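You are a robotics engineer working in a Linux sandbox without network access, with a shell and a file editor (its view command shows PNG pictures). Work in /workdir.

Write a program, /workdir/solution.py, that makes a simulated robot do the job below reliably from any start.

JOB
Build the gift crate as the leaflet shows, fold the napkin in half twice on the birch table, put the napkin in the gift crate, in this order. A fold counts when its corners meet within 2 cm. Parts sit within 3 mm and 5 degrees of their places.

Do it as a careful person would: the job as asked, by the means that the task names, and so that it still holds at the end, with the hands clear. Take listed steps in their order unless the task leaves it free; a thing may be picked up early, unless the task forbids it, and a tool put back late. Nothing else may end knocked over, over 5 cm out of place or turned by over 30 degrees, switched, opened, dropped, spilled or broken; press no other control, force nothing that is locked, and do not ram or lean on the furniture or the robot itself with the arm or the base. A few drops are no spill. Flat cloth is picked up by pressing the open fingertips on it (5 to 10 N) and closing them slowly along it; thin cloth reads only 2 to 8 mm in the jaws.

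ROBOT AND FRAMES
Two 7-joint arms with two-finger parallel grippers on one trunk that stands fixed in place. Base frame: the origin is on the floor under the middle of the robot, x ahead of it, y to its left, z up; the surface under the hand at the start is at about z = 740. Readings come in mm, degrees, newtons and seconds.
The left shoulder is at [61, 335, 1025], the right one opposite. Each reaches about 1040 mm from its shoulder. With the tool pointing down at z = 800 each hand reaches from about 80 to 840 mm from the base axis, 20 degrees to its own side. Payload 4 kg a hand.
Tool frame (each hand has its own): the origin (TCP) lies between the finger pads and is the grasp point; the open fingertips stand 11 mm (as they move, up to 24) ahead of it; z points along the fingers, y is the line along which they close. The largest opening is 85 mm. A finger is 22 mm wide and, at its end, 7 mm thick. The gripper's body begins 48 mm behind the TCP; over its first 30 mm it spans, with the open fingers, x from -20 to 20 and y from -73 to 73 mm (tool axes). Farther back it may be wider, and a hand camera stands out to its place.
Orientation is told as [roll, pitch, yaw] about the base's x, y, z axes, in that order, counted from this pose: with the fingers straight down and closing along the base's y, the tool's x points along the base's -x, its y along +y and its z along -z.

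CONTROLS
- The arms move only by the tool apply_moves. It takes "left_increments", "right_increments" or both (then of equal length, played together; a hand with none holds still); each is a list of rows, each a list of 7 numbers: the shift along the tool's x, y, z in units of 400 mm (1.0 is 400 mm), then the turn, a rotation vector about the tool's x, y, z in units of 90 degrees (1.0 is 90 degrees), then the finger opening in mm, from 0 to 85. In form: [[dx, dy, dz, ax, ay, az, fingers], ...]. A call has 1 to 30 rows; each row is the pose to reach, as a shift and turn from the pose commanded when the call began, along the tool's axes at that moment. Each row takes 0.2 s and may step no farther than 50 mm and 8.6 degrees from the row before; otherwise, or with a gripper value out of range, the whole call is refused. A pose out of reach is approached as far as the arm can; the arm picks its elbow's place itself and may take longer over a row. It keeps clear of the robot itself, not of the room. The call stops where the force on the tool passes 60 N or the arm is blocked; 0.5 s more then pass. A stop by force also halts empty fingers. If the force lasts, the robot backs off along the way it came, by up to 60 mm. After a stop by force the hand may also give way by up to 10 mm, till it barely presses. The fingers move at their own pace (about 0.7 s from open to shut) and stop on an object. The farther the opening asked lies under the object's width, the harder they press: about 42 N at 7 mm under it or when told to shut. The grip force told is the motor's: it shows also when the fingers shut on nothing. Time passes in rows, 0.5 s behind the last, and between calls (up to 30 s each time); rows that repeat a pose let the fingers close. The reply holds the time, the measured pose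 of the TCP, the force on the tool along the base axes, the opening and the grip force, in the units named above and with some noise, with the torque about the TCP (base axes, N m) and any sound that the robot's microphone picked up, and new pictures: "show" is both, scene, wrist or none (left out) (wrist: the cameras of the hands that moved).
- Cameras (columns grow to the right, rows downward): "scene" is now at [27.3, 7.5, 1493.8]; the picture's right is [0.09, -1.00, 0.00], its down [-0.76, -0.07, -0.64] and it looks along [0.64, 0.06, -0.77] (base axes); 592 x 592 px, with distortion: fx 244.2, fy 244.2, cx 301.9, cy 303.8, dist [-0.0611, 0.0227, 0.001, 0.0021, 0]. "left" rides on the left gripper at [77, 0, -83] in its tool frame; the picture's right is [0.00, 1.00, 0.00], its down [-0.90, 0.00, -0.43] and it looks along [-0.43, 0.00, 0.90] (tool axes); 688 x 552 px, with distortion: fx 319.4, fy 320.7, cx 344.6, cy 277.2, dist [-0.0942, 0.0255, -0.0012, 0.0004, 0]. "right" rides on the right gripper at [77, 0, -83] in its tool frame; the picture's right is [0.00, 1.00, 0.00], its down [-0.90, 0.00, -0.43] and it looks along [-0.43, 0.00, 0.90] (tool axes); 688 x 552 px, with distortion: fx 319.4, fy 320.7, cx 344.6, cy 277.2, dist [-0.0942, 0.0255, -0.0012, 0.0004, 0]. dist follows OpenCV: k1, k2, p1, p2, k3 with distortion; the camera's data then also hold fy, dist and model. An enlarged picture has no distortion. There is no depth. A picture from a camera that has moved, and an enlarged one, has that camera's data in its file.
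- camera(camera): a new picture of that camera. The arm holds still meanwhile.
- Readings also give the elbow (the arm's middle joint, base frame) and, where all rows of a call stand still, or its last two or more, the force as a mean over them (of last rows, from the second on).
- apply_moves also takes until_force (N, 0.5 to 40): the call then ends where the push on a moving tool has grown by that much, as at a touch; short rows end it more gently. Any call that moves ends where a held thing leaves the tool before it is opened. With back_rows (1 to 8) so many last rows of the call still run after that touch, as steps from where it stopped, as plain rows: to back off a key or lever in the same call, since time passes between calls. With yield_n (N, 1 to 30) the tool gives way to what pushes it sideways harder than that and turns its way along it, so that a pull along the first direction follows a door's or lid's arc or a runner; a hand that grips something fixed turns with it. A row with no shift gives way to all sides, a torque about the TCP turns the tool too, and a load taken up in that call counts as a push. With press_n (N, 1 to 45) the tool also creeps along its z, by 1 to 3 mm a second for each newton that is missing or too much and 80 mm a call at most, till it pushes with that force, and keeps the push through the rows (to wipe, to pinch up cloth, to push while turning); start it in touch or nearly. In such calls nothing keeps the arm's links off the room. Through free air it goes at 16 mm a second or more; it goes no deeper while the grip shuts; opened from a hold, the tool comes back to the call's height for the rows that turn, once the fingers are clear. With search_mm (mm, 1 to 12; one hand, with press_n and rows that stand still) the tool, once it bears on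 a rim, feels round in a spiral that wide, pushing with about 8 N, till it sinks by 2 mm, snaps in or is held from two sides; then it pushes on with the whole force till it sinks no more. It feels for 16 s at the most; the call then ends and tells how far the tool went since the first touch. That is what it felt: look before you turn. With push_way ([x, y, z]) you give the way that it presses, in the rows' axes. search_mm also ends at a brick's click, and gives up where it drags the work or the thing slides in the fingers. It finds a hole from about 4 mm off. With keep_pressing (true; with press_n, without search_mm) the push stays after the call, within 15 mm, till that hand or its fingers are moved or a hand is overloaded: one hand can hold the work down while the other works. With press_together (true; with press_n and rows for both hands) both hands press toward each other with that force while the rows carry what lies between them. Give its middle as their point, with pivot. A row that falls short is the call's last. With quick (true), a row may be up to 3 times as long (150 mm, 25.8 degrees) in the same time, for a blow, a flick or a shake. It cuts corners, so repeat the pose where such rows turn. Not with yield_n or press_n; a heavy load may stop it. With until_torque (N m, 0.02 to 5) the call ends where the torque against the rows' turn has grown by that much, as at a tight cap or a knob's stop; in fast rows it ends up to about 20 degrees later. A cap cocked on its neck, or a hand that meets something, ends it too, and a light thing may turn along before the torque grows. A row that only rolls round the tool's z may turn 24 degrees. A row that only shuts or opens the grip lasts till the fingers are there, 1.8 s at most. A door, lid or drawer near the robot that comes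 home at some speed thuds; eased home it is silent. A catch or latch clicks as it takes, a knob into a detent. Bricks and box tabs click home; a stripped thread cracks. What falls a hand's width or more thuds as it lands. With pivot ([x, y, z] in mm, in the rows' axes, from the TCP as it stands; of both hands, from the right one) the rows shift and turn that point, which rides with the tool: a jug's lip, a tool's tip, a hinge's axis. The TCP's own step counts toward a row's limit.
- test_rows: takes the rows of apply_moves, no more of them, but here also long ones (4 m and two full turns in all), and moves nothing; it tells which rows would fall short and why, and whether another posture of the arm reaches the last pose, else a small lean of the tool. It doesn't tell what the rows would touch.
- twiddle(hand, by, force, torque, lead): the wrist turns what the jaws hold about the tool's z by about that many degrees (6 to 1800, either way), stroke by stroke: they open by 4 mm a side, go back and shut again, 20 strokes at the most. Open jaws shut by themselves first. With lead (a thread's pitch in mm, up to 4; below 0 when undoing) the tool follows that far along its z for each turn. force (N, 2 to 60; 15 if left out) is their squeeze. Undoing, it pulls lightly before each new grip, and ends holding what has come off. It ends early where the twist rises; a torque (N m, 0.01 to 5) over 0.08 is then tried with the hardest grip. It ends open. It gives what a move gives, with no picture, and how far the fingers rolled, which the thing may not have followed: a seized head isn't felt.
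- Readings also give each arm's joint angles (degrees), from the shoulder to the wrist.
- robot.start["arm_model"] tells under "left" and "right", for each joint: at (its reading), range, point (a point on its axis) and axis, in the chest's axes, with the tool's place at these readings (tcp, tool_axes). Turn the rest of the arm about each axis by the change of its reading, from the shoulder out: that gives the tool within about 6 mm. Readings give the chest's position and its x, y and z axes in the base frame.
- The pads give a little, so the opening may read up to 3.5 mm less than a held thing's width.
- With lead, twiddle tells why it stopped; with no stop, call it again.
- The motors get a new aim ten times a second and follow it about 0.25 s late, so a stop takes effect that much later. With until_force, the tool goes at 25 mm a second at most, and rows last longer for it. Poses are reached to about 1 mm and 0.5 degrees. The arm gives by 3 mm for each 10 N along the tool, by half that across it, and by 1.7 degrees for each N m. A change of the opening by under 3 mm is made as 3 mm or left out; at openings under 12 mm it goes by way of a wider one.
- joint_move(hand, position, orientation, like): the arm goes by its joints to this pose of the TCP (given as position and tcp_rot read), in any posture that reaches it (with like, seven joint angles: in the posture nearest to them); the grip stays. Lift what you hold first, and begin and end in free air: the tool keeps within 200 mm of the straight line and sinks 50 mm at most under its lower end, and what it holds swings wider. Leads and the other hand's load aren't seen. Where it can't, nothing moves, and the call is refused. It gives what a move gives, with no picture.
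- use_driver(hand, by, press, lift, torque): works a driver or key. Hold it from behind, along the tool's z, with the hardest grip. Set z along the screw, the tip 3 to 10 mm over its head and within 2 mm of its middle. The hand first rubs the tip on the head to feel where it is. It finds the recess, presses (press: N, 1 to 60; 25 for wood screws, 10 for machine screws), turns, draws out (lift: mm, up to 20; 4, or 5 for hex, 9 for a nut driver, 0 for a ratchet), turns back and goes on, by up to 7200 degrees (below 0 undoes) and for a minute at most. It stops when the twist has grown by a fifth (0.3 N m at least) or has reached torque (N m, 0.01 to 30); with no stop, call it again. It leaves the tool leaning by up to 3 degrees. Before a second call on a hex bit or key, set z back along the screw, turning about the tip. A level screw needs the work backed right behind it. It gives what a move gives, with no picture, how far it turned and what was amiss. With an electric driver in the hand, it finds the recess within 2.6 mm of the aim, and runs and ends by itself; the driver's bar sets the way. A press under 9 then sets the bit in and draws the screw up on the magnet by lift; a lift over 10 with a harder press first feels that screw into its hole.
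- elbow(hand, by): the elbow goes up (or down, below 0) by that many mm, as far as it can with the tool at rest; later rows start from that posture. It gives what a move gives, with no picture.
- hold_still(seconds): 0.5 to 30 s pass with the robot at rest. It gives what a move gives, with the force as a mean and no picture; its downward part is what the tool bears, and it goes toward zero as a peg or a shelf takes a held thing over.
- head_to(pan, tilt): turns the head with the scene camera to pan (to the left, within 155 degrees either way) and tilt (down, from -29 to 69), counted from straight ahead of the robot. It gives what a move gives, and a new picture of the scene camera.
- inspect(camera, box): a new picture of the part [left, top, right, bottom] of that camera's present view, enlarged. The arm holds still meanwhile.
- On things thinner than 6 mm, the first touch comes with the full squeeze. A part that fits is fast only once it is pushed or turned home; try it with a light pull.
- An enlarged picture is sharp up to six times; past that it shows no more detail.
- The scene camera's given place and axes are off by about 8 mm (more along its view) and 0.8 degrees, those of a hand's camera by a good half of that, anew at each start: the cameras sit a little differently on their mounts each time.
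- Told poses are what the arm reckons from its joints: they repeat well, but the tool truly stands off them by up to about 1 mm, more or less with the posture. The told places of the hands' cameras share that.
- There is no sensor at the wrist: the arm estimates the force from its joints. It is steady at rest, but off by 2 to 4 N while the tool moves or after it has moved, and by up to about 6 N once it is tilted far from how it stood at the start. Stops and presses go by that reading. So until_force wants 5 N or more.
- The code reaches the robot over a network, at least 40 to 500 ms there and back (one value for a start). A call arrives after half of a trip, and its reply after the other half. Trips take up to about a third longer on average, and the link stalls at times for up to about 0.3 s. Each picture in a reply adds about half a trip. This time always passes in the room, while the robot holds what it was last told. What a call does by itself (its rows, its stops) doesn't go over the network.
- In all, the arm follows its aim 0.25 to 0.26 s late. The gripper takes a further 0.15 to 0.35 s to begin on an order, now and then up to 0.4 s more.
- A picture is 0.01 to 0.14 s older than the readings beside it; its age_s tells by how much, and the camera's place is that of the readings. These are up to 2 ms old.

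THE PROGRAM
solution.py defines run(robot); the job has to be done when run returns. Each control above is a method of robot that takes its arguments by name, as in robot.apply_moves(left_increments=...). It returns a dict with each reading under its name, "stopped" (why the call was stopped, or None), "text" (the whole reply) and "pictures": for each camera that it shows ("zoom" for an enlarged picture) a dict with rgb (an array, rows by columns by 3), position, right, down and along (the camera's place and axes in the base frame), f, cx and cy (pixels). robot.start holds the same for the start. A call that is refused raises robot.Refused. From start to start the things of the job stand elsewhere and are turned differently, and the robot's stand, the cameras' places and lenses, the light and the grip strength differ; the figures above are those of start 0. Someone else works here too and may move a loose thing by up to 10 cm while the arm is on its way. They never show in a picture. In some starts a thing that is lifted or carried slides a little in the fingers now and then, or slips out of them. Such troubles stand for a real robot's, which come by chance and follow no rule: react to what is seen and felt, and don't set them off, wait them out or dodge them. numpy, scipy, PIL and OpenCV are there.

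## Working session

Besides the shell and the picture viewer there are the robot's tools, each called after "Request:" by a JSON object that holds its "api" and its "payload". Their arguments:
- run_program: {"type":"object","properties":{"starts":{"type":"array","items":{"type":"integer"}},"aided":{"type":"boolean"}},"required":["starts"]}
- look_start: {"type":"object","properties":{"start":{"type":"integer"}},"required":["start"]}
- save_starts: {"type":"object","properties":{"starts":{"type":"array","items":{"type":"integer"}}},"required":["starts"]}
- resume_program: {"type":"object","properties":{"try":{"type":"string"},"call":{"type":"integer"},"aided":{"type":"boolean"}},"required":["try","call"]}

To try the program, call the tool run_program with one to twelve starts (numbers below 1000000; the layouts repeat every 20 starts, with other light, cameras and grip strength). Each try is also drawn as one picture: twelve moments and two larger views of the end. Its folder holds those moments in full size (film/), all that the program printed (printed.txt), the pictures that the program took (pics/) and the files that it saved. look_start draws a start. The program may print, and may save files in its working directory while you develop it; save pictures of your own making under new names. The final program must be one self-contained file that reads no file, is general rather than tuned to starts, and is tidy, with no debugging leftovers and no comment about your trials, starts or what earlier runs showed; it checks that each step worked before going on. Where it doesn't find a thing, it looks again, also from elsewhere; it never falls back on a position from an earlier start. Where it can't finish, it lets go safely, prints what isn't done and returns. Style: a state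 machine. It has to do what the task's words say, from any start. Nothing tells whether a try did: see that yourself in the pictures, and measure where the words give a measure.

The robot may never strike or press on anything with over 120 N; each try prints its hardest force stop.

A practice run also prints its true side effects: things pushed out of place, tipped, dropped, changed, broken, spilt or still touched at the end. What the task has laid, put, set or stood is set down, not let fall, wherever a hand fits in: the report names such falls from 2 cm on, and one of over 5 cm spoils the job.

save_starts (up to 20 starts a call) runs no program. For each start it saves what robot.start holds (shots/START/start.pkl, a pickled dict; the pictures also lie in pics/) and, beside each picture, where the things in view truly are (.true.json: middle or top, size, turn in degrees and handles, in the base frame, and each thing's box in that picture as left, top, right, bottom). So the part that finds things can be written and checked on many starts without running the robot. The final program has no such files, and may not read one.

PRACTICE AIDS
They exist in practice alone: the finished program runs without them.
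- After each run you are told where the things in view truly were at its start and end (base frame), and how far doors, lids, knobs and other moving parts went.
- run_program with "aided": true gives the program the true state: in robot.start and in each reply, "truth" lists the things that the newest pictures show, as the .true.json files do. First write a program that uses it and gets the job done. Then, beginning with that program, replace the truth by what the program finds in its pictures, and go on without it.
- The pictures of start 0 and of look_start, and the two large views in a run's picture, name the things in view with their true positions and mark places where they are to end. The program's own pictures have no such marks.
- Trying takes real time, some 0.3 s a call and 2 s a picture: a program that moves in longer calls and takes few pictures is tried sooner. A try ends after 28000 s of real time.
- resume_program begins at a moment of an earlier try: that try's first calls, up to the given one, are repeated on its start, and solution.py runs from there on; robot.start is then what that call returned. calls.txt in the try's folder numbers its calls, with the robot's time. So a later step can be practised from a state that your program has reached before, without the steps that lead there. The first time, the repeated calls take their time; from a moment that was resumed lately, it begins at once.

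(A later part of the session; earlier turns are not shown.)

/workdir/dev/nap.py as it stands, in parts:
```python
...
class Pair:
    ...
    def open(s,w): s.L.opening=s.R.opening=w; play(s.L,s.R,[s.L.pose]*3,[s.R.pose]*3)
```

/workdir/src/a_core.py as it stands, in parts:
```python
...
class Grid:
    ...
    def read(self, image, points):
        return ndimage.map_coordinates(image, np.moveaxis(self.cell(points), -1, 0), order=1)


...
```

Request:
{"api": "run_program", "payload": {"starts": [362,363,364,365,366,367,368,369,370,371,376,378], "aided": true}}

```text
start 362: the program ran to its end; ended at 1291 s after 668 calls; force stops 0; side effects: none; picture: runs/140_start362/film.png
truly, at the start (base frame, mm): gift crate middle [412.0, -24.0, 770.0], turned -102.0 degrees; purple slat middle [248.0, -318.0, 752.0], turned -90.0 degrees; purple slat middle [284.0, -320.0, 752.0], turned -90.0 degrees; orange slat middle [461.0, -318.0, 752.0], turned -90.0 degrees; orange slat middle [673.0, -325.0, 744.0], turned 87.0 degrees; purple slat middle [319.0, -322.0, 752.0], turned -90.0 degrees; purple slat middle [355.0, -318.0, 752.0], turned -90.0 degrees; orange slat middle [532.0, -322.0, 752.0], turned -90.0 degrees; orange slat middle [568.0, -318.0, 752.0], turned -90.0 degrees; purple slat middle [390.0, -320.0, 752.0], turned -90.0 degrees; purple slat middle [426.0, -322.0, 752.0], turned -90.0 degrees; napkin middle [661.0, 436.0, 759.0], its own corners [[597.0, 538.0, 745.0], [570.0, 358.0, 756.0], [722.0, 331.0, 745.0], [754.0, 509.0, 745.0]], 30% lying open; birch table top [498.0, 100.0, 740.0], turned -90.0 degrees; gift crate top [412.0, -24.0, 751.0], turned -102.0 degrees; crate leaflet middle [676.0, 55.0, 873.0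], turned -90.0 degrees; slat board middle [408.0, -320.0, 744.0], turned -90.0 degrees
truly, at the end (base frame, mm): gift crate middle [411.0, -24.0, 770.0], turned -102.0 degrees; purple slat middle [309.0, -2.0, 791.0], turned 78.0 degrees; purple slat middle [513.0, -45.0, 791.0], turned 78.0 degrees; orange slat middle [433.0, 78.0, 764.0], turned 168.0 degrees; orange slat middle [390.0, -125.0, 782.0], turned -12.0 degrees; purple slat middle [309.0, -2.0, 773.0], turned -102.0 degrees; purple slat middle [513.0, -45.0, 773.0], turned -102.0 degrees; orange slat middle [390.0, -125.0, 764.0], turned 168.0 degrees; orange slat middle [433.0, 78.0, 782.0], turned 168.0 degrees; purple slat middle [513.0, -45.0, 755.0], turned -102.0 degrees; purple slat middle [309.0, -2.0, 755.0], turned -102.0 degrees; napkin middle [420.0, -20.0, 758.0], its own corners [[506.0, 50.0, 753.0], [507.0, 46.0, 754.0], [501.0, 40.0, 757.0], [502.0, 48.0, 752.0]], 22% lying open; birch table top [498.0, 100.0, 740.0], turned -90.0 degrees; gift crate top [411.0, -24.0, 751.0], turned -102.0 degrees; crate leaflet middle [676.0, 55.0, 873.0], turned -90.0 degrees; slat board middle [408.0, -320.0, 744.0], turned -90.0 degrees
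The crate is built and the folded napkin lies in it.

start 363: the program ran to its end; ended at 911 s after 484 calls; force stops 0; side effects: none; picture: runs/140_start363/film.png
truly, at the start (base frame, mm): gift crate middle [391.0, -134.0, 770.0], turned -84.0 degrees; purple slat middle [248.0, -418.0, 752.0], turned -90.0 degrees; purple slat middle [284.0, -420.0, 752.0], turned -90.0 degrees; orange slat middle [461.0, -418.0, 752.0], turned -90.0 degrees; orange slat middle [497.0, -420.0, 752.0], turned -90.0 degrees; purple slat middle [319.0, -422.0, 752.0], turned -90.0 degrees; purple slat middle [355.0, -418.0, 752.0], turned -90.0 degrees; orange slat middle [532.0, -422.0, 752.0], turned -90.0 degrees; orange slat middle [685.0, -449.0, 744.0], turned -71.0 degrees; purple slat middle [390.0, -420.0, 752.0], turned -90.0 degrees; purple slat middle [426.0, -422.0, 752.0], turned -90.0 degrees; napkin middle [671.0, 365.0, 759.0], its own corners [[601.0, 463.0, 745.0], [585.0, 281.0, 756.0], [739.0, 264.0, 745.0], [760.0, 444.0, 745.0]], 30% lying open; birch table top [498.0, 0.0, 740.0], turned -90.0 degrees; gift crate top [391.0, -134.0, 751.0], turned -84.0 degrees; crate leaflet middle [649.0, -48.0, 873.0], turned -90.0 degrees; slat board middle [408.0, -420.0, 744.0], turned -90.0 degrees
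truly, at the end (base frame, mm): gift crate middle [392.0, -133.0, 770.0], turned -84.0 degrees; purple slat middle [289.0, -144.0, 791.0], turned 96.0 degrees; purple slat middle [496.0, -122.0, 791.0], turned 96.0 degrees; orange slat middle [381.0, -30.0, 764.0], turned -174.0 degrees; orange slat middle [403.0, -237.0, 764.0], turned -174.0 degrees; purple slat middle [496.0, -122.0, 773.0], turned -84.0 degrees; purple slat middle [289.0, -144.0, 773.0], turned -84.0 degrees; orange slat middle [381.0, -29.0, 782.0], turned -174.0 degrees; orange slat middle [403.0, -236.0, 782.0], turned -174.0 degrees; purple slat middle [495.0, -123.0, 755.0], turned -84.0 degrees; purple slat middle [288.0, -144.0, 755.0], turned -84.0 degrees; napkin middle [402.0, -122.0, 757.0], its own corners [[460.0, -30.0, 761.0], [466.0, -35.0, 760.0], [456.0, -39.0, 759.0], [454.0, -34.0, 752.0]], 25% lying open; birch table top [498.0, 0.0, 740.0], turned -90.0 degrees; gift crate top [392.0, -133.0, 751.0], turned -84.0 degrees; crate leaflet middle [649.0, -48.0, 873.0], turned -90.0 degrees; slat board middle [408.0, -420.0, 744.0], turned -90.0 degrees
The crate is built and the folded napkin lies in it.

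start 364: the program ran to its end; ended at 791 s after 522 calls; force stops 0; side effects: none; picture: runs/140_start364/film.png
truly, at the start (base frame, mm): gift crate middle [381.0, -111.0, 770.0], turned -106.0 degrees; purple slat middle [248.0, -418.0, 752.0], turned -90.0 degrees; purple slat middle [284.0, -420.0, 752.0], turned -90.0 degrees; orange slat middle [461.0, -418.0, 752.0], turned -90.0 degrees; orange slat middle [497.0, -420.0, 752.0], turned -90.0 degrees; purple slat middle [319.0, -422.0, 752.0], turned -90.0 degrees; purple slat middle [355.0, -418.0, 752.0], turned -90.0 degrees; orange slat middle [532.0, -422.0, 752.0], turned -90.0 degrees; orange slat middle [673.0, -349.0, 749.0], turned -20.0 degrees; purple slat middle [390.0, -420.0, 752.0], turned -90.0 degrees; purple slat middle [426.0, -422.0, 752.0], turned -90.0 degrees; napkin middle [589.0, 286.0, 759.0], its own corners [[514.0, 380.0, 745.0], [508.0, 198.0, 756.0], [662.0, 189.0, 745.0], [674.0, 370.0, 745.0]], 30% lying open; birch table top [498.0, 0.0, 740.0], turned -90.0 degrees; gift crate top [381.0, -111.0, 751.0], turned -106.0 degrees; crate leaflet middle [676.0, -49.0, 873.0], turned -89.0 degrees; slat board middle [408.0, -420.0, 744.0], turned -90.0 degrees
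truly, at the end (base frame, mm): gift crate middle [382.0, -111.0, 770.0], turned -105.0 degrees; purple slat middle [281.0, -84.0, 791.0], turned 75.0 degrees; purple slat middle [482.0, -139.0, 791.0], turned 74.0 degrees; orange slat middle [410.0, -11.0, 764.0], turned 165.0 degrees; orange slat middle [355.0, -211.0, 764.0], turned 165.0 degrees; purple slat middle [282.0, -84.0, 773.0], turned -106.0 degrees; purple slat middle [482.0, -139.0, 773.0], turned -106.0 degrees; orange slat middle [410.0, -10.0, 782.0], turned 165.0 degrees; orange slat middle [355.0, -211.0, 782.0], turned 165.0 degrees; purple slat middle [282.0, -84.0, 755.0], turned -105.0 degrees; purple slat middle [482.0, -139.0, 755.0], turned -105.0 degrees; napkin middle [388.0, -97.0, 755.0], its own corners [[486.0, -45.0, 757.0], [485.0, -47.0, 758.0], [474.0, -45.0, 757.0], [474.0, -37.0, 753.0]], 26% lying open; birch table top [498.0, 0.0, 740.0], turned -90.0 degrees; gift crate top [382.0, -111.0, 751.0], turned -105.0 degrees; crate leaflet middle [676.0, -49.0, 873.0], turned -89.0 degrees; slat board middle [408.0, -420.0, 744.0], turned -90.0 degrees
The crate is built and the folded napkin lies in it.

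start 365: the program ran to its end; ended at 768 s after 488 calls; force stops 0; side effects: none; picture: runs/140_start365/film.png
truly, at the start (base frame, mm): gift crate middle [404.0, -109.0, 770.0], turned -85.0 degrees; purple slat middle [240.0, -425.0, 752.0], turned -89.0 degrees; purple slat middle [276.0, -426.0, 752.0], turned -89.0 degrees; orange slat middle [453.0, -419.0, 752.0], turned -89.0 degrees; orange slat middle [514.0, -470.0, 752.0], turned -94.0 degrees; purple slat middle [312.0, -427.0, 752.0], turned -89.0 degrees; purple slat middle [347.0, -422.0, 752.0], turned -89.0 degrees; orange slat middle [696.0, -446.0, 744.0], turned -106.0 degrees; orange slat middle [560.0, -417.0, 752.0], turned -89.0 degrees; purple slat middle [382.0, -423.0, 752.0], turned -89.0 degrees; purple slat middle [418.0, -424.0, 752.0], turned -89.0 degrees; napkin middle [629.0, 319.0, 759.0], its own corners [[518.0, 365.0, 745.0], [600.0, 203.0, 756.0], [740.0, 269.0, 745.0], [662.0, 433.0, 745.0]], 30% lying open; birch table top [498.0, 0.0, 740.0], turned -90.0 degrees; gift crate top [404.0, -109.0, 751.0], turned -85.0 degrees; slat board middle [400.0, -423.0, 744.0], turned -89.0 degrees; crate leaflet middle [654.0, -57.0, 873.0], turned -88.0 degrees
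truly, at the end (base frame, mm): gift crate middle [404.0, -109.0, 770.0], turned -85.0 degrees; purple slat middle [301.0, -119.0, 791.0], turned 95.0 degrees; purple slat middle [508.0, -99.0, 791.0], turned 96.0 degrees; orange slat middle [395.0, -5.0, 764.0], turned -175.0 degrees; orange slat middle [414.0, -213.0, 764.0], turned -174.0 degrees; purple slat middle [507.0, -100.0, 773.0], turned -85.0 degrees; purple slat middle [301.0, -120.0, 773.0], turned -85.0 degrees; orange slat middle [414.0, -212.0, 782.0], turned -175.0 degrees; orange slat middle [394.0, -6.0, 782.0], turned -175.0 degrees; purple slat middle [508.0, -100.0, 755.0], turned -85.0 degrees; purple slat middle [301.0, -119.0, 755.0], turned -85.0 degrees; napkin middle [406.0, -96.0, 754.0], its own corners [[475.0, -7.0, 753.0], [477.0, -13.0, 754.0], [466.0, -16.0, 758.0], [469.0, -9.0, 752.0]], 26% lying open; birch table top [498.0, 0.0, 740.0], turned -90.0 degrees; gift crate top [404.0, -109.0, 751.0], turned -85.0 degrees; crate leaflet middle [654.0, -57.0, 873.0], turned -88.0 degrees; slat board middle [400.0, -423.0, 744.0], turned -89.0 degrees
The crate is built and the folded napkin lies in it.

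start 366: the program ran to its end; ended at 842 s after 539 calls; force stops 0; side effects: none; picture: runs/140_start366/film.png
truly, at the start (base frame, mm): gift crate middle [388.0, -170.0, 770.0], turned -110.0 degrees; purple slat middle [224.0, -502.0, 744.0], turned 88.0 degrees; purple slat middle [284.0, -470.0, 752.0], turned -90.0 degrees; orange slat middle [461.0, -468.0, 752.0], turned -90.0 degrees; orange slat middle [497.0, -470.0, 752.0], turned -90.0 degrees; purple slat middle [319.0, -472.0, 752.0], turned -90.0 degrees; purple slat middle [355.0, -468.0, 752.0], turned -90.0 degrees; orange slat middle [532.0, -472.0, 752.0], turned -90.0 degrees; orange slat middle [700.0, -472.0, 744.0], turned 117.0 degrees; purple slat middle [390.0, -470.0, 752.0], turned -90.0 degrees; purple slat middle [426.0, -472.0, 752.0], turned -90.0 degrees; napkin middle [656.0, 244.0, 759.0], its own corners [[577.0, 334.0, 745.0], [578.0, 152.0, 756.0], [732.0, 149.0, 745.0], [737.0, 330.0, 745.0]], 30% lying open; birch table top [498.0, -50.0, 740.0], turned -90.0 degrees; gift crate top [388.0, -170.0, 751.0], turned -110.0 degrees; slat board middle [408.0, -470.0, 744.0], turned -90.0 degrees; crate leaflet middle [677.0, -93.0, 873.0], turned -89.0 degrees
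truly, at the end (base frame, mm): gift crate middle [389.0, -170.0, 770.0], turned -109.0 degrees; purple slat middle [290.0, -136.0, 791.0], turned -109.0 degrees; purple slat middle [487.0, -204.0, 791.0], turned 71.0 degrees; orange slat middle [423.0, -72.0, 764.0], turned 161.0 degrees; orange slat middle [354.0, -268.0, 764.0], turned 160.0 degrees; purple slat middle [290.0, -135.0, 773.0], turned -109.0 degrees; purple slat middle [486.0, -204.0, 773.0], turned -109.0 degrees; orange slat middle [423.0, -72.0, 782.0], turned 160.0 degrees; orange slat middle [354.0, -269.0, 782.0], turned -19.0 degrees; purple slat middle [486.0, -204.0, 755.0], turned -109.0 degrees; purple slat middle [291.0, -136.0, 755.0], turned -109.0 degrees; napkin middle [396.0, -162.0, 756.0], its own corners [[489.0, -108.0, 752.0], [493.0, -116.0, 753.0], [487.0, -115.0, 755.0], [481.0, -106.0, 752.0]], 26% lying open; birch table top [498.0, -50.0, 740.0], turned -90.0 degrees; gift crate top [389.0, -170.0, 751.0], turned -109.0 degrees; slat board middle [408.0, -470.0, 744.0], turned -90.0 degrees; crate leaflet middle [677.0, -93.0, 873.0], turned -89.0 degrees
The crate is built and the folded napkin lies in it.

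start 367: the program ran to its end; ended at 740 s after 451 calls; force stops 0; side effects: none; picture: runs/140_start367/film.png
truly, at the start (base frame, mm): gift crate middle [413.0, -169.0, 770.0], turned -100.0 degrees; purple slat middle [248.0, -468.0, 752.0], turned -90.0 degrees; purple slat middle [284.0, -470.0, 752.0], turned -90.0 degrees; orange slat middle [461.0, -468.0, 752.0], turned -90.0 degrees; orange slat middle [497.0, -470.0, 752.0], turned -90.0 degrees; purple slat middle [324.0, -441.0, 752.0], turned 91.0 degrees; purple slat middle [355.0, -468.0, 752.0], turned -90.0 degrees; orange slat middle [698.0, -494.0, 744.0], turned 104.0 degrees; orange slat middle [541.0, -529.0, 752.0], turned 93.0 degrees; purple slat middle [390.0, -470.0, 752.0], turned -90.0 degrees; purple slat middle [426.0, -472.0, 752.0], turned -90.0 degrees; napkin middle [675.0, 279.0, 759.0], its own corners [[599.0, 372.0, 745.0], [594.0, 191.0, 756.0], [748.0, 182.0, 745.0], [759.0, 363.0, 745.0]], 30% lying open; birch table top [498.0, -50.0, 740.0], turned -90.0 degrees; gift crate top [413.0, -169.0, 751.0], turned -100.0 degrees; slat board middle [408.0, -470.0, 744.0], turned -90.0 degrees; crate leaflet middle [667.0, -96.0, 873.0], turned -91.0 degrees
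truly, at the end (base frame, mm): gift crate middle [413.0, -170.0, 770.0], turned -100.0 degrees; purple slat middle [310.0, -152.0, 791.0], turned 80.0 degrees; purple slat middle [516.0, -188.0, 791.0], turned -100.0 degrees; orange slat middle [430.0, -68.0, 764.0], turned 170.0 degrees; orange slat middle [395.0, -272.0, 764.0], turned 170.0 degrees; purple slat middle [311.0, -152.0, 773.0], turned 80.0 degrees; purple slat middle [515.0, -188.0, 773.0], turned -100.0 degrees; orange slat middle [396.0, -272.0, 782.0], turned -10.0 degrees; orange slat middle [431.0, -67.0, 782.0], turned -10.0 degrees; purple slat middle [515.0, -187.0, 755.0], turned -100.0 degrees; purple slat middle [311.0, -152.0, 755.0], turned -100.0 degrees; napkin middle [412.0, -157.0, 754.0], its own corners [[502.0, -99.0, 752.0], [504.0, -100.0, 753.0], [498.0, -99.0, 756.0], [495.0, -94.0, 752.0]], 27% lying open; birch table top [498.0, -50.0, 740.0], turned -90.0 degrees; gift crate top [413.0, -170.0, 751.0], turned -100.0 degrees; crate leaflet middle [667.0, -96.0, 873.0], turned -91.0 degrees; slat board middle [408.0, -470.0, 744.0], turned -90.0 degrees
The crate is built and the folded napkin lies in it.

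start 368: the program ran to its end; ended at 1040 s after 574 calls; force stops 0; side effects: none; picture: runs/140_start368/film.png
truly, at the start (base frame, mm): gift crate middle [404.0, -46.0, 770.0], turned -92.0 degrees; purple slat middle [237.0, -272.0, 752.0], turned 94.0 degrees; purple slat middle [284.0, -320.0, 752.0], turned -90.0 degrees; orange slat middle [461.0, -318.0, 752.0], turned -90.0 degrees; orange slat middle [497.0, -320.0, 752.0], turned -90.0 degrees; purple slat middle [319.0, -322.0, 752.0], turned -90.0 degrees; purple slat middle [355.0, -318.0, 752.0], turned -90.0 degrees; orange slat middle [532.0, -322.0, 752.0], turned -90.0 degrees; orange slat middle [707.0, -320.0, 744.0], turned -62.0 degrees; purple slat middle [390.0, -320.0, 752.0], turned -90.0 degrees; purple slat middle [426.0, -322.0, 752.0], turned -90.0 degrees; napkin middle [657.0, 411.0, 759.0], its own corners [[565.0, 490.0, 745.0], [593.0, 310.0, 756.0], [746.0, 329.0, 745.0], [724.0, 509.0, 745.0]], 30% lying open; birch table top [498.0, 100.0, 740.0], turned -90.0 degrees; gift crate top [404.0, -46.0, 751.0], turned -92.0 degrees; crate leaflet middle [666.0, 60.0, 873.0], turned -91.0 degrees; slat board middle [408.0, -320.0, 744.0], turned -90.0 degrees
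truly, at the end (base frame, mm): gift crate middle [404.0, -45.0, 770.0], turned -92.0 degrees; purple slat middle [301.0, -41.0, 791.0], turned -92.0 degrees; purple slat middle [509.0, -49.0, 791.0], turned -92.0 degrees; orange slat middle [408.0, 59.0, 764.0], turned 178.0 degrees; orange slat middle [400.0, -148.0, 764.0], turned 178.0 degrees; purple slat middle [300.0, -40.0, 773.0], turned -92.0 degrees; purple slat middle [508.0, -49.0, 773.0], turned -92.0 degrees; orange slat middle [408.0, 60.0, 782.0], turned 178.0 degrees; orange slat middle [401.0, -149.0, 782.0], turned 178.0 degrees; purple slat middle [508.0, -49.0, 755.0], turned -92.0 degrees; purple slat middle [300.0, -40.0, 755.0], turned -92.0 degrees; napkin middle [408.0, -32.0, 755.0], its own corners [[489.0, 40.0, 752.0], [491.0, 38.0, 753.0], [483.0, 38.0, 759.0], [487.0, 43.0, 752.0]], 26% lying open; birch table top [498.0, 100.0, 740.0], turned -90.0 degrees; gift crate top [404.0, -45.0, 751.0], turned -92.0 degrees; crate leaflet middle [666.0, 60.0, 873.0], turned -91.0 degrees; slat board middle [408.0, -320.0, 744.0], turned -90.0 degrees
The crate is built and the folded napkin lies in it.

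start 369: the program ran to its end; ended at 703 s after 459 calls; force stops 0; side effects: none; picture: runs/140_start369/film.png
truly, at the start (base frame, mm): gift crate middle [464.0, -178.0, 770.0], turned -96.0 degrees; purple slat middle [292.0, -474.0, 752.0], turned -88.0 degrees; purple slat middle [327.0, -475.0, 752.0], turned -88.0 degrees; orange slat middle [505.0, -467.0, 752.0], turned -88.0 degrees; orange slat middle [540.0, -468.0, 752.0], turned -88.0 degrees; purple slat middle [363.0, -476.0, 752.0], turned -88.0 degrees; purple slat middle [398.0, -470.0, 752.0], turned -88.0 degrees; orange slat middle [576.0, -469.0, 752.0], turned -88.0 degrees; orange slat middle [743.0, -466.0, 744.0], turned -65.0 degrees; purple slat middle [434.0, -471.0, 752.0], turned -88.0 degrees; purple slat middle [469.0, -472.0, 752.0], turned -88.0 degrees; napkin middle [674.0, 353.0, 759.0], its own corners [[627.0, 463.0, 745.0], [572.0, 290.0, 756.0], [717.0, 239.0, 745.0], [778.0, 410.0, 745.0]], 30% lying open; birch table top [548.0, -50.0, 740.0], turned -90.0 degrees; gift crate top [464.0, -178.0, 751.0], turned -96.0 degrees; slat board middle [451.0, -471.0, 744.0], turned -88.0 degrees; crate leaflet middle [718.0, -94.0, 873.0], turned -90.0 degrees
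truly, at the end (base frame, mm): gift crate middle [464.0, -179.0, 770.0], turned -95.0 degrees; purple slat middle [361.0, -169.0, 791.0], turned -96.0 degrees; purple slat middle [568.0, -188.0, 791.0], turned -95.0 degrees; orange slat middle [473.0, -75.0, 764.0], turned 175.0 degrees; orange slat middle [455.0, -282.0, 764.0], turned 175.0 degrees; purple slat middle [360.0, -169.0, 773.0], turned -95.0 degrees; purple slat middle [567.0, -189.0, 773.0], turned -95.0 degrees; orange slat middle [474.0, -75.0, 782.0], turned 174.0 degrees; orange slat middle [455.0, -283.0, 782.0], turned 175.0 degrees; purple slat middle [568.0, -188.0, 755.0], turned -95.0 degrees; purple slat middle [361.0, -169.0, 755.0], turned -95.0 degrees; napkin middle [468.0, -168.0, 755.0], its own corners [[556.0, -102.0, 753.0], [555.0, -103.0, 754.0], [547.0, -102.0, 755.0], [551.0, -99.0, 752.0]], 26% lying open; birch table top [548.0, -50.0, 740.0], turned -90.0 degrees; gift crate top [464.0, -179.0, 751.0], turned -95.0 degrees; crate leaflet middle [718.0, -94.0, 873.0], turned -90.0 degrees; slat board middle [451.0, -471.0, 744.0], turned -88.0 degrees
The crate is built and the folded napkin lies in it.

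start 370: the program ran to its end; ended at 973 s after 527 calls; force stops 0; side effects: none; picture: runs/140_start370/film.png
truly, at the start (base frame, mm): gift crate middle [420.0, -177.0, 770.0], turned -98.0 degrees; purple slat middle [248.0, -468.0, 752.0], turned -90.0 degrees; purple slat middle [284.0, -470.0, 752.0], turned -90.0 degrees; orange slat middle [461.0, -468.0, 752.0], turned -90.0 degrees; orange slat middle [497.0, -470.0, 752.0], turned -90.0 degrees; purple slat middle [319.0, -472.0, 752.0], turned -90.0 degrees; purple slat middle [355.0, -468.0, 752.0], turned -90.0 degrees; orange slat middle [532.0, -472.0, 752.0], turned -90.0 degrees; orange slat middle [664.0, -395.0, 749.0], turned -158.0 degrees; purple slat middle [390.0, -470.0, 752.0], turned -90.0 degrees; purple slat middle [426.0, -472.0, 752.0], turned -90.0 degrees; napkin middle [659.0, 278.0, 759.0], its own corners [[610.0, 387.0, 745.0], [558.0, 213.0, 756.0], [705.0, 165.0, 745.0], [762.0, 337.0, 745.0]], 30% lying open; birch table top [498.0, -50.0, 740.0], turned -90.0 degrees; gift crate top [420.0, -177.0, 751.0], turned -98.0 degrees; slat board middle [408.0, -470.0, 744.0], turned -90.0 degrees; crate leaflet middle [675.0, -98.0, 873.0], turned -89.0 degrees
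truly, at the end (base frame, mm): gift crate middle [420.0, -177.0, 770.0], turned -97.0 degrees; purple slat middle [317.0, -164.0, 791.0], turned 83.0 degrees; purple slat middle [524.0, -190.0, 791.0], turned -97.0 degrees; orange slat middle [433.0, -74.0, 764.0], turned 173.0 degrees; orange slat middle [407.0, -280.0, 764.0], turned 173.0 degrees; purple slat middle [317.0, -164.0, 773.0], turned -97.0 degrees; purple slat middle [524.0, -190.0, 773.0], turned -97.0 degrees; orange slat middle [433.0, -74.0, 782.0], turned 173.0 degrees; orange slat middle [407.0, -281.0, 782.0], turned 173.0 degrees; purple slat middle [524.0, -190.0, 755.0], turned -97.0 degrees; purple slat middle [317.0, -164.0, 755.0], turned -97.0 degrees; napkin middle [429.0, -168.0, 756.0], its own corners [[513.0, -101.0, 753.0], [512.0, -104.0, 754.0], [504.0, -104.0, 759.0], [508.0, -101.0, 752.0]], 25% lying open; birch table top [498.0, -50.0, 740.0], turned -90.0 degrees; gift crate top [420.0, -177.0, 751.0], turned -97.0 degrees; crate leaflet middle [675.0, -98.0, 873.0], turned -89.0 degrees; slat board middle [408.0, -470.0, 744.0], turned -90.0 degrees
The crate is built and the folded napkin lies in it.

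start 371: the program ran to its end; ended at 1035 s after 594 calls; force stops 0; side effects: none; picture: runs/140_start371/film.png
truly, at the start (base frame, mm): gift crate middle [453.0, -188.0, 770.0], turned -94.0 degrees; purple slat middle [292.0, -409.0, 752.0], turned -93.0 degrees; purple slat middle [334.0, -470.0, 752.0], turned -90.0 degrees; orange slat middle [511.0, -468.0, 752.0], turned -90.0 degrees; orange slat middle [547.0, -470.0, 752.0], turned -90.0 degrees; purple slat middle [365.0, -517.0, 752.0], turned 89.0 degrees; purple slat middle [405.0, -468.0, 752.0], turned -90.0 degrees; orange slat middle [582.0, -472.0, 752.0], turned -90.0 degrees; orange slat middle [708.0, -471.0, 744.0], turned 117.0 degrees; purple slat middle [440.0, -470.0, 752.0], turned -90.0 degrees; purple slat middle [476.0, -472.0, 752.0], turned -90.0 degrees; napkin middle [658.0, 317.0, 759.0], its own corners [[584.0, 412.0, 745.0], [576.0, 230.0, 756.0], [730.0, 219.0, 745.0], [743.0, 400.0, 745.0]], 30% lying open; birch table top [548.0, -50.0, 740.0], turned -90.0 degrees; gift crate top [453.0, -188.0, 751.0], turned -94.0 degrees; slat board middle [458.0, -470.0, 744.0], turned -90.0 degrees; crate leaflet middle [698.0, -108.0, 873.0], turned -89.0 degrees
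truly, at the end (base frame, mm): gift crate middle [453.0, -189.0, 770.0], turned -94.0 degrees; purple slat middle [350.0, -182.0, 791.0], turned 86.0 degrees; purple slat middle [349.0, -182.0, 773.0], turned -94.0 degrees; orange slat middle [460.0, -86.0, 764.0], turned 176.0 degrees; orange slat middle [445.0, -293.0, 764.0], turned 176.0 degrees; purple slat middle [557.0, -196.0, 791.0], turned 86.0 degrees; purple slat middle [557.0, -196.0, 773.0], turned -94.0 degrees; orange slat middle [460.0, -85.0, 782.0], turned 176.0 degrees; orange slat middle [446.0, -292.0, 782.0], turned -4.0 degrees; purple slat middle [350.0, -182.0, 755.0], turned -94.0 degrees; purple slat middle [557.0, -197.0, 755.0], turned -94.0 degrees; napkin middle [451.0, 198.0, 742.0], its own corners [[371.0, 358.0, 742.0], [379.0, 39.0, 741.0], [383.0, 37.0, 741.0], [372.0, 357.0, 741.0]], 51% lying open; birch table top [548.0, -50.0, 740.0], turned -90.0 degrees; gift crate top [453.0, -189.0, 751.0], turned -94.0 degrees; slat board middle [458.0, -470.0, 744.0], turned -90.0 degrees; crate leaflet middle [698.0, -108.0, 873.0], turned -89.0 degrees
Not finished: pinch_half keeps failing; the crate is built and the napkin is folded once.

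start 376: the program ran to its end; ended at 931 s after 489 calls; force stops 0; side effects: none; picture: runs/140_start376/film.png
truly, at the start (base frame, mm): gift crate middle [396.0, -196.0, 770.0], turned -86.0 degrees; purple slat middle [248.0, -468.0, 752.0], turned -90.0 degrees; purple slat middle [284.0, -470.0, 752.0], turned -90.0 degrees; orange slat middle [461.0, -468.0, 752.0], turned -90.0 degrees; orange slat middle [497.0, -470.0, 752.0], turned -90.0 degrees; purple slat middle [319.0, -472.0, 752.0], turned -90.0 degrees; purple slat middle [355.0, -468.0, 752.0], turned -90.0 degrees; orange slat middle [532.0, -472.0, 752.0], turned -90.0 degrees; orange slat middle [643.0, -469.0, 749.0], turned 128.0 degrees; purple slat middle [390.0, -470.0, 752.0], turned -90.0 degrees; purple slat middle [426.0, -472.0, 752.0], turned -90.0 degrees; napkin middle [638.0, 325.0, 759.0], its own corners [[566.0, 421.0, 745.0], [554.0, 240.0, 756.0], [708.0, 225.0, 745.0], [725.0, 406.0, 745.0]], 30% lying open; birch table top [498.0, -50.0, 740.0], turned -90.0 degrees; gift crate top [396.0, -196.0, 751.0], turned -86.0 degrees; slat board middle [408.0, -470.0, 744.0], turned -90.0 degrees; crate leaflet middle [657.0, -97.0, 873.0], turned -94.0 degrees
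truly, at the end (base frame, mm): gift crate middle [398.0, -195.0, 770.0], turned -86.0 degrees; purple slat middle [295.0, -204.0, 791.0], turned 94.0 degrees; purple slat middle [502.0, -187.0, 791.0], turned -86.0 degrees; orange slat middle [390.0, -92.0, 764.0], turned -176.0 degrees; orange slat middle [406.0, -299.0, 764.0], turned -176.0 degrees; purple slat middle [295.0, -203.0, 773.0], turned -86.0 degrees; purple slat middle [502.0, -188.0, 773.0], turned -86.0 degrees; orange slat middle [389.0, -91.0, 782.0], turned -176.0 degrees; orange slat middle [406.0, -299.0, 782.0], turned 4.0 degrees; purple slat middle [501.0, -187.0, 755.0], turned -86.0 degrees; purple slat middle [294.0, -204.0, 755.0], turned -86.0 degrees; napkin middle [405.0, -181.0, 757.0], its own corners [[474.0, -96.0, 755.0], [475.0, -104.0, 755.0], [466.0, -104.0, 757.0], [471.0, -97.0, 753.0]], 25% lying open; birch table top [498.0, -50.0, 740.0], turned -90.0 degrees; gift crate top [398.0, -195.0, 751.0], turned -86.0 degrees; crate leaflet middle [657.0, -97.0, 873.0], turned -94.0 degrees; slat board middle [408.0, -470.0, 744.0], turned -90.0 degrees
The crate is built and the folded napkin lies in it.

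start 378: the program ran to its end; ended at 807 s after 484 calls; force stops 0; side effects: none; picture: runs/140_start378/film.png
truly, at the start (base frame, mm): gift crate middle [508.0, -194.0, 770.0], turned -94.0 degrees; purple slat middle [347.0, -391.0, 752.0], turned 92.0 degrees; purple slat middle [384.0, -470.0, 752.0], turned -90.0 degrees; orange slat middle [561.0, -468.0, 752.0], turned -90.0 degrees; orange slat middle [597.0, -470.0, 752.0], turned -90.0 degrees; purple slat middle [419.0, -472.0, 752.0], turned -90.0 degrees; purple slat middle [455.0, -468.0, 752.0], turned -90.0 degrees; orange slat middle [632.0, -472.0, 752.0], turned -90.0 degrees; orange slat middle [668.0, -468.0, 752.0], turned -90.0 degrees; purple slat middle [490.0, -470.0, 752.0], turned -90.0 degrees; purple slat middle [526.0, -472.0, 752.0], turned -90.0 degrees; napkin middle [756.0, 280.0, 759.0], its own corners [[660.0, 352.0, 745.0], [700.0, 174.0, 756.0], [851.0, 204.0, 745.0], [817.0, 382.0, 745.0]], 30% lying open; birch table top [598.0, -50.0, 740.0], turned -90.0 degrees; gift crate top [508.0, -194.0, 751.0], turned -94.0 degrees; slat board middle [508.0, -470.0, 744.0], turned -90.0 degrees; crate leaflet middle [766.0, -102.0, 873.0], turned -94.0 degrees
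truly, at the end (base frame, mm): gift crate middle [509.0, -195.0, 770.0], turned -94.0 degrees; purple slat middle [405.0, -187.0, 791.0], turned 85.0 degrees; purple slat middle [613.0, -203.0, 791.0], turned -95.0 degrees; orange slat middle [517.0, -92.0, 764.0], turned 176.0 degrees; orange slat middle [501.0, -299.0, 764.0], turned 175.0 degrees; purple slat middle [405.0, -188.0, 773.0], turned -95.0 degrees; purple slat middle [613.0, -204.0, 773.0], turned -95.0 degrees; orange slat middle [517.0, -92.0, 782.0], turned 176.0 degrees; orange slat middle [501.0, -299.0, 782.0], turned 176.0 degrees; purple slat middle [406.0, -187.0, 755.0], turned -95.0 degrees; purple slat middle [613.0, -204.0, 755.0], turned -95.0 degrees; napkin middle [516.0, -183.0, 757.0], its own corners [[587.0, -103.0, 753.0], [591.0, -108.0, 754.0], [583.0, -117.0, 757.0], [590.0, -103.0, 753.0]], 25% lying open; birch table top [598.0, -50.0, 740.0], turned -90.0 degrees; gift crate top [509.0, -195.0, 751.0], turned -94.0 degrees; crate leaflet middle [766.0, -102.0, 873.0], turned -94.0 degrees; slat board middle [508.0, -470.0, 744.0], turned -90.0 degrees
The crate is built and the folded napkin lies in it.
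```

```bash
cd /workdir; cp -r src keep/src_140; python3 dev/uv.py 140 QUARTER | grep -v "^   \(pat\|IN\)" | tr -d '\n' | sed 's/start/\nstart/g; s/   */ /g; s/VAR//; s/INTERRUPTED[^i]*in row [0-9]* (right hand): the held thing left the tool; the commanded pose is now the measure*/SLIP/g' | cut -c1-420; echo; grep -h "^final" runs/140*/log.txt; for r in runs/140*; do echo $r $(grep -c "^pinch \[" $r/log.txt) $(grep "^pinch \[" $r/log.txt | cut -d']' -f1 | cut -c7-) '|' $(grep "^plough [0-9]" $r/log.txt | cut -d' ' -f2) '|' $(grep -o "recess.*" $r/log.txt | cut -d' ' -f2); done
```

```text
start362  2 {SKEW: (1, 4.5)} plo 8.8 half 0,1,0 -2,2,1 plo undone half 0,1,0 -4,3,0 plo 8.3 half 1,1,0 -1,2,1 plo undone half 1,1,0 -3,4,0 plo 7.5 half 0,1,0 0,2,1 plo undone half 0,1,0 -3,3,0 plo 7.5 half 1,1,0 0,2,1 plo undone half 1,1,0 -2,3,0 plo 8.3 half 0,1,0 0,2,1 plo undone half 0,1,0 -2,3,0 plo 7.5 half 0,1,1 -1,2,1 plo undone half 0,1,1 -2,3,0 plo 3.1 half 0,0,1 -3,2,2 QUA 1,0,1 | 4,0,8 | -5,-1,14 =15 END 3
start363 VAR 3 {SKEW: (1, 2)} plo 4.8 half -2,3,7 -1,3,1 QUA 5,4,4 | 8,3,5 | -2,1,7 =10 END 3,-6,9 | -2,-12,8 | -5,-1,7 =14
start364 VAR 4 {SKEW: (1, 4.5)} plo 3.2 half -1,3,6 -1,-2,0 QUA 4,1,6 | 3,5,6 | -9,1,12 =15 END -4,-14,4 | -7,-13,5 | -8,-2,4 =16
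start365 VAR 5 {SKEW: (1, 2)} plo 3.6 half 0,5,1 -4,0,0 QUA 6,0,2 | 6,2,3 | -7,-1,15 =18 END 1,-6,1 | -5,-8,2 | -7,4,6 =14
start366 VAR 6 {SKEW: (1, 4.5)} plo 9.7 half 3,4,0 -2,6,1 plo undone half 3,4,0 -4,8,0 plo 3.2 half 3,4,0 -6,5,2 QUA 5,-2,0 | 9,1,3 | 4,-1,7 =10 END 1,-8,0 | -5,-15,1 | -6,-9,3 =16
start367 VAR 7 {SKEW: (1, 2)} plo 4.8 half 3,4,0 -9,8,17 QUA 4,-2,0 | 5,4,1 | -1,2,11 =13 END -4,-8,0 | -4,-10,1 | -4,-4,4 =11
start368 VAR 8 {SKEW: (1, 4.5)} plo 3.2 half 1,-1,1 -1,1,1 QUA 0,-1,1 | 2,0,2 | -7,-1,15 =17 END -3,-2,0 | -5,-4,1 | -5,4,7 =10
start369 VAR 9 {SKEW: (1, 2)} plo 4.1 half 3,1,1 -3,1,1 QUA 2,-2,2 | 1,2,2 | -8,0,13 =15 END -2,-5,1 | -4,-4,2 | -3,4,3 =9
start370 VAR 10 {SKEW: (1, 4.5)} plo 3.5 half 1,0,1 1,-2,1 QUA 1,0,1 | 0,6,1 | -9,4,12 =16 END 1,-5,1 | -2,-4,2 | -4,4,7 =11
start371 VAR 11 {SKEW: (1, 2)} plo 8.1 half 0,2,1 0,2,1 plo undone half 0,2,1 -4,3,0 plo 7.5 half 0,3,1 -2,2,0 plo undone half 0,3,1 -4,3,0 plo 7.5 half -1,2,1 -1,1,1 plo undone half -1,2,1 -4,3,0 plo 8.5 half -1,2,1 -1,2,0 plo undone half 0,2,1 -4,3,0 plo 7.5 half 0,2,1 -2,2,0 plo undone half 0,2,1 -4,2,0 plo 8.1 half -1,2,1 -2,2,0 plo undone half -1,2,1 -4,2,0 plo 7.5 half -2,2,1 -1,2,1 plo undone half -2,2,1 -3,3,
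start376 VAR 16 {SKEW: (1, 4.5)} plo 4.6 half 0,1,2 3,-1,0 QUA 1,0,3 | 1,2,5 | -9,4,14 =17 END 1,-3,2 | -7,-4,2 | -7,5,4 =11
start378 VAR 18 {SKEW: (1, 4.5)} plo 2.8 half -1,-5,0 -10,2,14 QUA -5,1,0 | 1,-2,1 | -10,-7,12 =17 END 0,3,0 | -5,-1,1 | -14,6,4 =16

final 2 [np.True_, np.True_, np.True_, np.True_]
final 2 [np.True_, np.True_, np.True_, np.True_]
final 2 [np.True_, np.True_, np.True_, np.True_]
final 2 [np.True_, np.True_, np.True_, np.True_]
final 2 [np.True_, np.True_, np.True_, np.True_]
final 2 [np.True_, np.True_, np.True_, np.True_]
final 2 [np.True_, np.True_, np.True_, np.True_]
final 2 [np.True_, np.True_, np.True_, np.True_]
final 2 [np.True_, np.True_, np.True_, np.True_]
final 2 [np.True_, np.True_, np.True_, np.True_]
final 2 [np.True_, np.True_, np.True_, np.True_]
runs/140_start362 1 [2.3, 2.1 | 8.8 8.3 7.5 7.5 8.3 7.5 3.1 | 3.9 -0.3 0.7 -0.9 -0.4 -0.6 -2.0
runs/140_start363 1 [2.6, 1.9 | 4.8 | 4.0
runs/140_start364 1 [2.0, 1.6 | 3.2 | 1.4
runs/140_start365 1 [2.4, 2.0 | 3.6 | 2.4
runs/140_start366 1 [2.1, 2.1 | 9.7 3.2 | 5.3 1.8
runs/140_start367 1 [2.4, 2.0 | 4.8 | 6.6
runs/140_start368 1 [2.0, 2.0 | 3.2 | 1.3
runs/140_start369 1 [2.4, 2.4 | 4.1 | 2.9
runs/140_start370 1 [1.6, 1.9 | 3.5 | 0.7
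runs/140_start371 1 [2.0, 2.0 | 8.1 7.5 7.5 8.5 7.5 8.1 7.5 7.5 | 3.7 0.3 -0.1 -0.7 -1.3 -1.1 -1.1 -1.7
runs/140_start376 1 [1.9, 2.3 | 4.6 | -0.2
runs/140_start378 1 [2.0, 2.0 | 2.8 | 3.5
```

```bash
cd /workdir; cat dev/t26.py; python3 dev/t26.py 132 133 134 136 138 139 140 2>&1 | cut -c1-160
```

```text
import glob,re,ast,sys,numpy as np
for n in sys.argv[1].split(','):
  for p in sorted(glob.glob(f'runs/{n}_*/log.txt')):
    L=open(p).read().split('\n'); out=[]; tl=[]
    for i,l in enumerate(L):
        if l.startswith('survey') and 'T[[' in l: C=np.array(ast.literal_eval(re.search(r'T(\[\[.*?\]\])',l).group(1)),float)
        if l.startswith('top length'): tl.append(float(l.split()[2]))
        if l.startswith('ends'): e=np.array(re.findall(r'array\(\[(.*?)\]',l)[1].split(','),float); rec=float(l.split()[-1])
        if re.match(r'plough \d',l):
            out.append(f"{l.split()[1]} (rec {rec} c1-c2 {(C[1]-C[2])[0]:.0f},{(C[1]-C[2])[1]:.0f} x {e[0]-C[1][0]:.0f} {e[0]-C[2][0]:.0f} y {e[1]-C[1][1]:.0f} {e[1]-C[2][1]:.0f} tl {tl[-1]:.0f})")
    print(p[5:8],p[14:17],' '.join(out[:3]))
132 228 
```

```bash
cd /workdir; cat > dev/t31.py <<'F'
import glob,re,ast,sys,numpy as np
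rows=[]
for n in sys.argv[1].split(','):
  for p in sorted(glob.glob(f'runs/{n}_*/log.txt')):
    L=open(p).read().split('\n'); k=0
    for i,l in enumerate(L):
        if l.startswith('survey') and 'T[[' in l: C=np.array(ast.literal_eval(re.search(r'T(\[\[.*?\]\])',l).group(1)),float)
        if l.startswith('top length'): tl=float(l.split()[2])
        if l.startswith('ends'): e=np.array(re.findall(r'array\(\[(.*?)\]',l)[1].split(','),float); rec=float(l.split()[-1]) if 'recess' in l else 0
        m=re.match(r'plough (\d\S*) \[(.*?)\]',l)
        if m:
            tip=np.array(m.group(2).split(),float); k+=1
            rows.append((float(m.group(1)),n,p[14:17],k,rec,tip[1]-C[1][1],tip[1]-C[2][1],tip[0]-C[1][0],tip[0]-C[2][0],tip[2],tl,e[1]-C[1][1],e[1]-C[2][1]))
rows.sort()
print('w run start try rec tipy-c1 tipy-c2 tipx-c1 tipx-c2 z tl edge-c1 edge-c2')
for r in rows: print('%.1f %s %s #%d rec%5.1f  y%5.1f %5.1f  x%5.0f %3.0f z%.1f tl%.0f e%3.0f %3.0f'%r)
F
python3 dev/t31.py 133,134,136,138,139,140
```

```text
Traceback (most recent call last):
  File "/workdir/dev/t31.py", line 13, in <module>
    rows.append((float(m.group(1)),n,p[14:17],k,rec,tip[1]-C[1][1],tip[1]-C[2][1],tip[0]-C[1][0],tip[0]-C[2][0],tip[2],tl,e[1]-C[1][1],e[1]-C[2][1]))
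                                                ^^^
NameError: name 'rec' is not defined. Did you mean: 're'?
```

```bash
cd /workdir; sed -i 's/k=0$/k=0; rec=None/; s/^        if m:$/        if m and rec is not None:/' dev/t31.py; python3 dev/t31.py 133,134,136,138,139,140
```

```text
w run start try rec tipy-c1 tipy-c2 tipx-c1 tipx-c2 z tl edge-c1 edge-c2
2.0 134 280 #1 rec -0.3  y 26.2  25.2  x   68  69 z741.7 tl75 e  3   2
2.4 138 333 #3 rec  1.0  y 26.9  30.9  x   69  66 z740.8 tl75 e  1   5
2.5 138 316 #2 rec  1.0  y 22.9  26.9  x   68  64 z741.1 tl74 e -0   4
2.6 139 354 #1 rec  5.2  y 20.4  26.4  x   72  68 z741.2 tl75 e -5   1
2.6 139 354 #2 rec -2.4  y 26.8  35.8  x   70  60 z740.8 tl75 e  2  11
2.7 136 294 #1 rec  6.7  y 23.4  29.4  x   70  68 z740.3 tl75 e -6  -0
2.7 138 317 #1 rec  3.2  y 23.9  28.9  x   70  68 z740.8 tl76 e -2   3
2.8 138 320 #2 rec  0.1  y 23.0  26.0  x   69  66 z741.2 tl74 e  1   4
2.8 138 333 #4 rec  0.9  y 25.1  28.1  x   68  66 z740.9 tl76 e  1   4
2.8 140 378 #1 rec  3.5  y 25.7  28.7  x   67  64 z740.6 tl70 e -0   3
2.9 134 290 #1 rec  6.0  y 25.7  29.7  x   70  69 z741.1 tl74 e -3   1
2.9 138 335 #1 rec  4.1  y 23.3  27.3  x   70  69 z740.9 tl75 e -3   1
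3.1 134 285 #1 rec  0.3  y 21.5  23.5  x   70  70 z741.0 tl74 e -2   0
3.1 139 347 #3 rec  1.6  y 18.6  24.6  x   68  65 z740.9 tl75 e -1   5
3.1 139 348 #3 rec  0.3  y 21.0  20.0  x   69  68 z741.2 tl74 e  2   1
3.1 139 357 #1 rec  6.9  y 19.2  27.2  x   70  70 z741.1 tl76 e -7   1
3.1 140 362 #7 rec -2.0  y 26.5  29.5  x   70  68 z740.7 tl75 e  4   7
3.2 134 288 #1 rec  3.4  y 22.4  27.4  x   71  68 z741.1 tl75 e -3   2
3.2 134 291 #1 rec  0.3  y 24.2  22.2  x   71  71 z741.1 tl75 e  1  -1
3.2 139 356 #3 rec -0.4  y 20.7  23.7  x   71  68 z741.3 tl74 e  3   6
3.2 140 364 #1 rec  1.4  y 20.3  22.3  x   70  68 z740.9 tl74 e -4  -2
3.2 140 366 #2 rec  1.8  y 24.1  32.1  x   70  66 z741.0 tl74 e -1   7
3.2 140 368 #1 rec  1.3  y 24.0  25.0  x   71  71 z741.0 tl75 e  0   1
3.3 139 352 #1 rec  4.2  y 18.2  25.2  x   72  71 z741.4 tl76 e -6   1
3.4 139 343 #1 rec  7.7  y 22.5  34.5  x   70  45 z741.1 tl72 e -4   8
3.5 136 303 #1 rec -0.4  y 25.0  23.0  x   69  66 z740.5 tl75 e  2  -0
3.5 138 322 #3 rec  2.6  y 24.0  28.0  x   70  67 z740.6 tl75 e -1   3
3.5 138 323 #1 rec  3.8  y 25.0  29.0  x   71  71 z740.8 tl75 e -2   2
3.5 138 332 #1 rec  1.9  y 22.7  24.7  x   73  71 z740.8 tl75 e -2   0
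3.5 140 370 #1 rec  0.7  y 21.9  21.9  x   71  71 z741.5 tl74 e -1  -1
3.6 134 280 #2 rec -0.9  y 26.4  25.4  x   65  68 z740.9 tl75 e  3   2
3.6 134 289 #1 rec  3.6  y 23.8  26.8  x   70  67 z741.0 tl76 e -2   1
3.6 136 302 #1 rec  0.0  y 22.4  24.4  x   72  66 z741.0 tl75 e -0   2
3.6 140 365 #1 rec  2.4  y 22.3  24.3  x   71  68 z741.2 tl74 e -4  -2
3.7 134 286 #1 rec -0.7  y 23.3  23.3  x   71  69 z740.8 tl76 e  0   0
3.9 139 359 #1 rec  3.3  y 23.1  28.1  x   71  65 z740.5 tl75 e -2   3
4.0 136 287 #1 rec  1.8  y 24.7  25.7  x   71  70 z740.9 tl75 e -0   1
4.0 136 300 #1 rec  1.1  y 25.1  26.1  x   69  70 z740.7 tl73 e  1   2
4.0 138 321 #1 rec  1.7  y 24.1  27.1  x   70  70 z741.0 tl75 e -1   2
4.1 134 281 #1 rec  2.5  y 22.8  26.8  x   71  66 z741.1 tl75 e -2   2
4.1 140 369 #1 rec  2.9  y 24.2  27.2  x   71  71 z741.0 tl75 e -2   1
4.3 134 282 #1 rec  2.5  y 26.0  29.0  x   69  64 z741.1 tl70 e  1   4
4.3 134 284 #1 rec  2.9  y 19.6  22.6  x   71  68 z740.8 tl75 e -6  -2
4.3 139 340 #1 rec  3.9  y 23.8  28.8  x   70  68 z740.8 tl74 e -1   4
4.3 139 354 #3 rec -2.7  y 27.2  34.2  x   72  61 z741.0 tl75 e  2   9
4.4 134 283 #1 rec  3.1  y 26.3  29.3  x   68  62 z740.7 tl67 e -0   3
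4.4 139 341 #1 rec  0.2  y 25.9  26.9  x   68  66 z740.8 tl75 e  2   3
4.4 139 358 #3 rec -3.3  y 25.1  21.1  x   65  64 z740.5 tl72 e  7   3
4.5 136 299 #2 rec  2.1  y 22.6  30.6  x   70  65 z741.1 tl74 e -2   6
4.6 138 336 #1 rec  5.5  y 22.3  29.3  x   72  67 z741.1 tl74 e -6   1
4.6 140 376 #1 rec -0.2  y 25.3  23.3  x   71  71 z741.0 tl75 e  2   0
4.7 138 319 #4 rec  0.9  y 25.7  27.7  x   69  67 z741.0 tl75 e  2   4
4.8 138 316 #3 rec -3.3  y 25.0  30.0  x   67  58 z740.9 tl75 e  2   7
4.8 139 342 #1 rec  7.3  y 21.9  29.9  x   70  67 z741.2 tl74 e -5   3
4.8 140 363 #1 rec  4.0  y 22.6  28.6  x   70  68 z741.3 tl74 e -3   3
4.8 140 367 #1 rec  6.6  y 22.0  30.0  x   73  69 z741.0 tl74 e -7   1
6.8 139 358 #1 rec  1.6  y 25.2  23.2  x   67  65 z740.7 tl71 e  2  -0
7.2 139 358 #2 rec -2.3  y 27.3  24.3  x   66  64 z740.4 tl72 e  7   4
7.5 140 362 #3 rec  0.7  y 23.4  27.4  x   69  66 z740.8 tl75 e  1   5
7.5 140 362 #4 rec -0.9  y 25.3  28.3  x   68  66 z741.0 tl74 e  3   6
7.5 140 362 #6 rec -0.6  y 25.7  28.7  x   68  66 z740.8 tl74 e  3   6
7.5 140 371 #2 rec  0.3  y 20.9  23.9  x   70  66 z741.0 tl75 e  0   3
7.5 140 371 #3 rec -0.1  y 23.5  26.5  x   70  66 z741.0 tl75 e  1   4
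7.5 140 371 #5 rec -1.3  y 24.7  27.7  x   69  65 z740.9 tl75 e  3   6
7.5 140 371 #7 rec -1.1  y 25.1  27.1  x   69  65 z741.2 tl75 e  3   5
7.5 140 371 #8 rec -1.7  y 25.5  28.5  x   68  65 z741.2 tl75 e  4   7
7.6 139 348 #1 rec  2.5  y 22.1  24.1  x   70  68 z741.1 tl74 e -1   1
7.6 139 348 #2 rec  0.4  y 20.5  19.5  x   69  68 z741.1 tl74 e  2   1
8.0 138 333 #2 rec  2.4  y 24.8  29.8  x   69  67 z741.0 tl76 e  0   5
8.0 139 356 #1 rec  3.1  y 19.9  22.9  x   71  69 z741.2 tl75 e -2   1
8.1 140 371 #1 rec  3.7  y 22.1  26.1  x   70  68 z741.0 tl74 e -3   1
8.1 140 371 #6 rec -1.1  y 24.3  26.3  x   69  65 z741.0 tl75 e  3   5
8.3 140 362 #2 rec -0.3  y 25.5  28.5  x   70  66 z741.1 tl74 e  3   6
8.3 140 362 #5 rec -0.4  y 24.4  27.4  x   69  67 z740.9 tl75 e  3   6
8.4 138 320 #1 rec  3.7  y 21.7  24.7  x   70  69 z741.1 tl75 e -3  -0
8.4 138 333 #1 rec  4.9  y 23.6  27.6  x   70  69 z741.0 tl74 e -2   2
8.4 139 356 #2 rec -0.6  y 20.1  23.1  x   70  68 z741.5 tl75 e  2   5
8.5 140 371 #4 rec -0.7  y 24.5  27.5  x   68  64 z741.3 tl75 e  2   5
8.6 139 347 #1 rec  5.7  y 21.7  28.7  x   70  69 z740.6 tl73 e -4   3
8.7 138 316 #1 rec  4.3  y 21.3  26.3  x   71  66 z741.0 tl74 e -5   0
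8.8 140 362 #1 rec  3.9  y 23.9  27.9  x   70  70 z741.0 tl75 e -2   2
9.1 136 299 #1 rec  5.9  y 20.8  28.8  x   71  67 z741.3 tl73 e -6   2
9.4 139 347 #2 rec  2.1  y 19.9  25.9  x   69  66 z740.8 tl75 e -1   5
9.7 140 366 #1 rec  5.3  y 21.7  30.7  x   70  68 z741.3 tl75 e -7   2
9.8 138 319 #1 rec  4.9  y 24.4  27.4  x   69  69 z741.5 tl74 e -3   0
9.8 138 319 #2 rec  1.7  y 23.7  26.7  x   70  69 z741.2 tl75 e  1   4
9.8 138 319 #3 rec  1.5  y 24.5  26.5  x   70  68 z741.3 tl76 e  1   3
9.9 138 322 #2 rec  2.3  y 23.1  27.1  x   70  67 z740.9 tl74 e -1   3
10.3 138 322 #1 rec  4.7  y 23.0  28.0  x   71  69 z741.0 tl74 e -4   1
```

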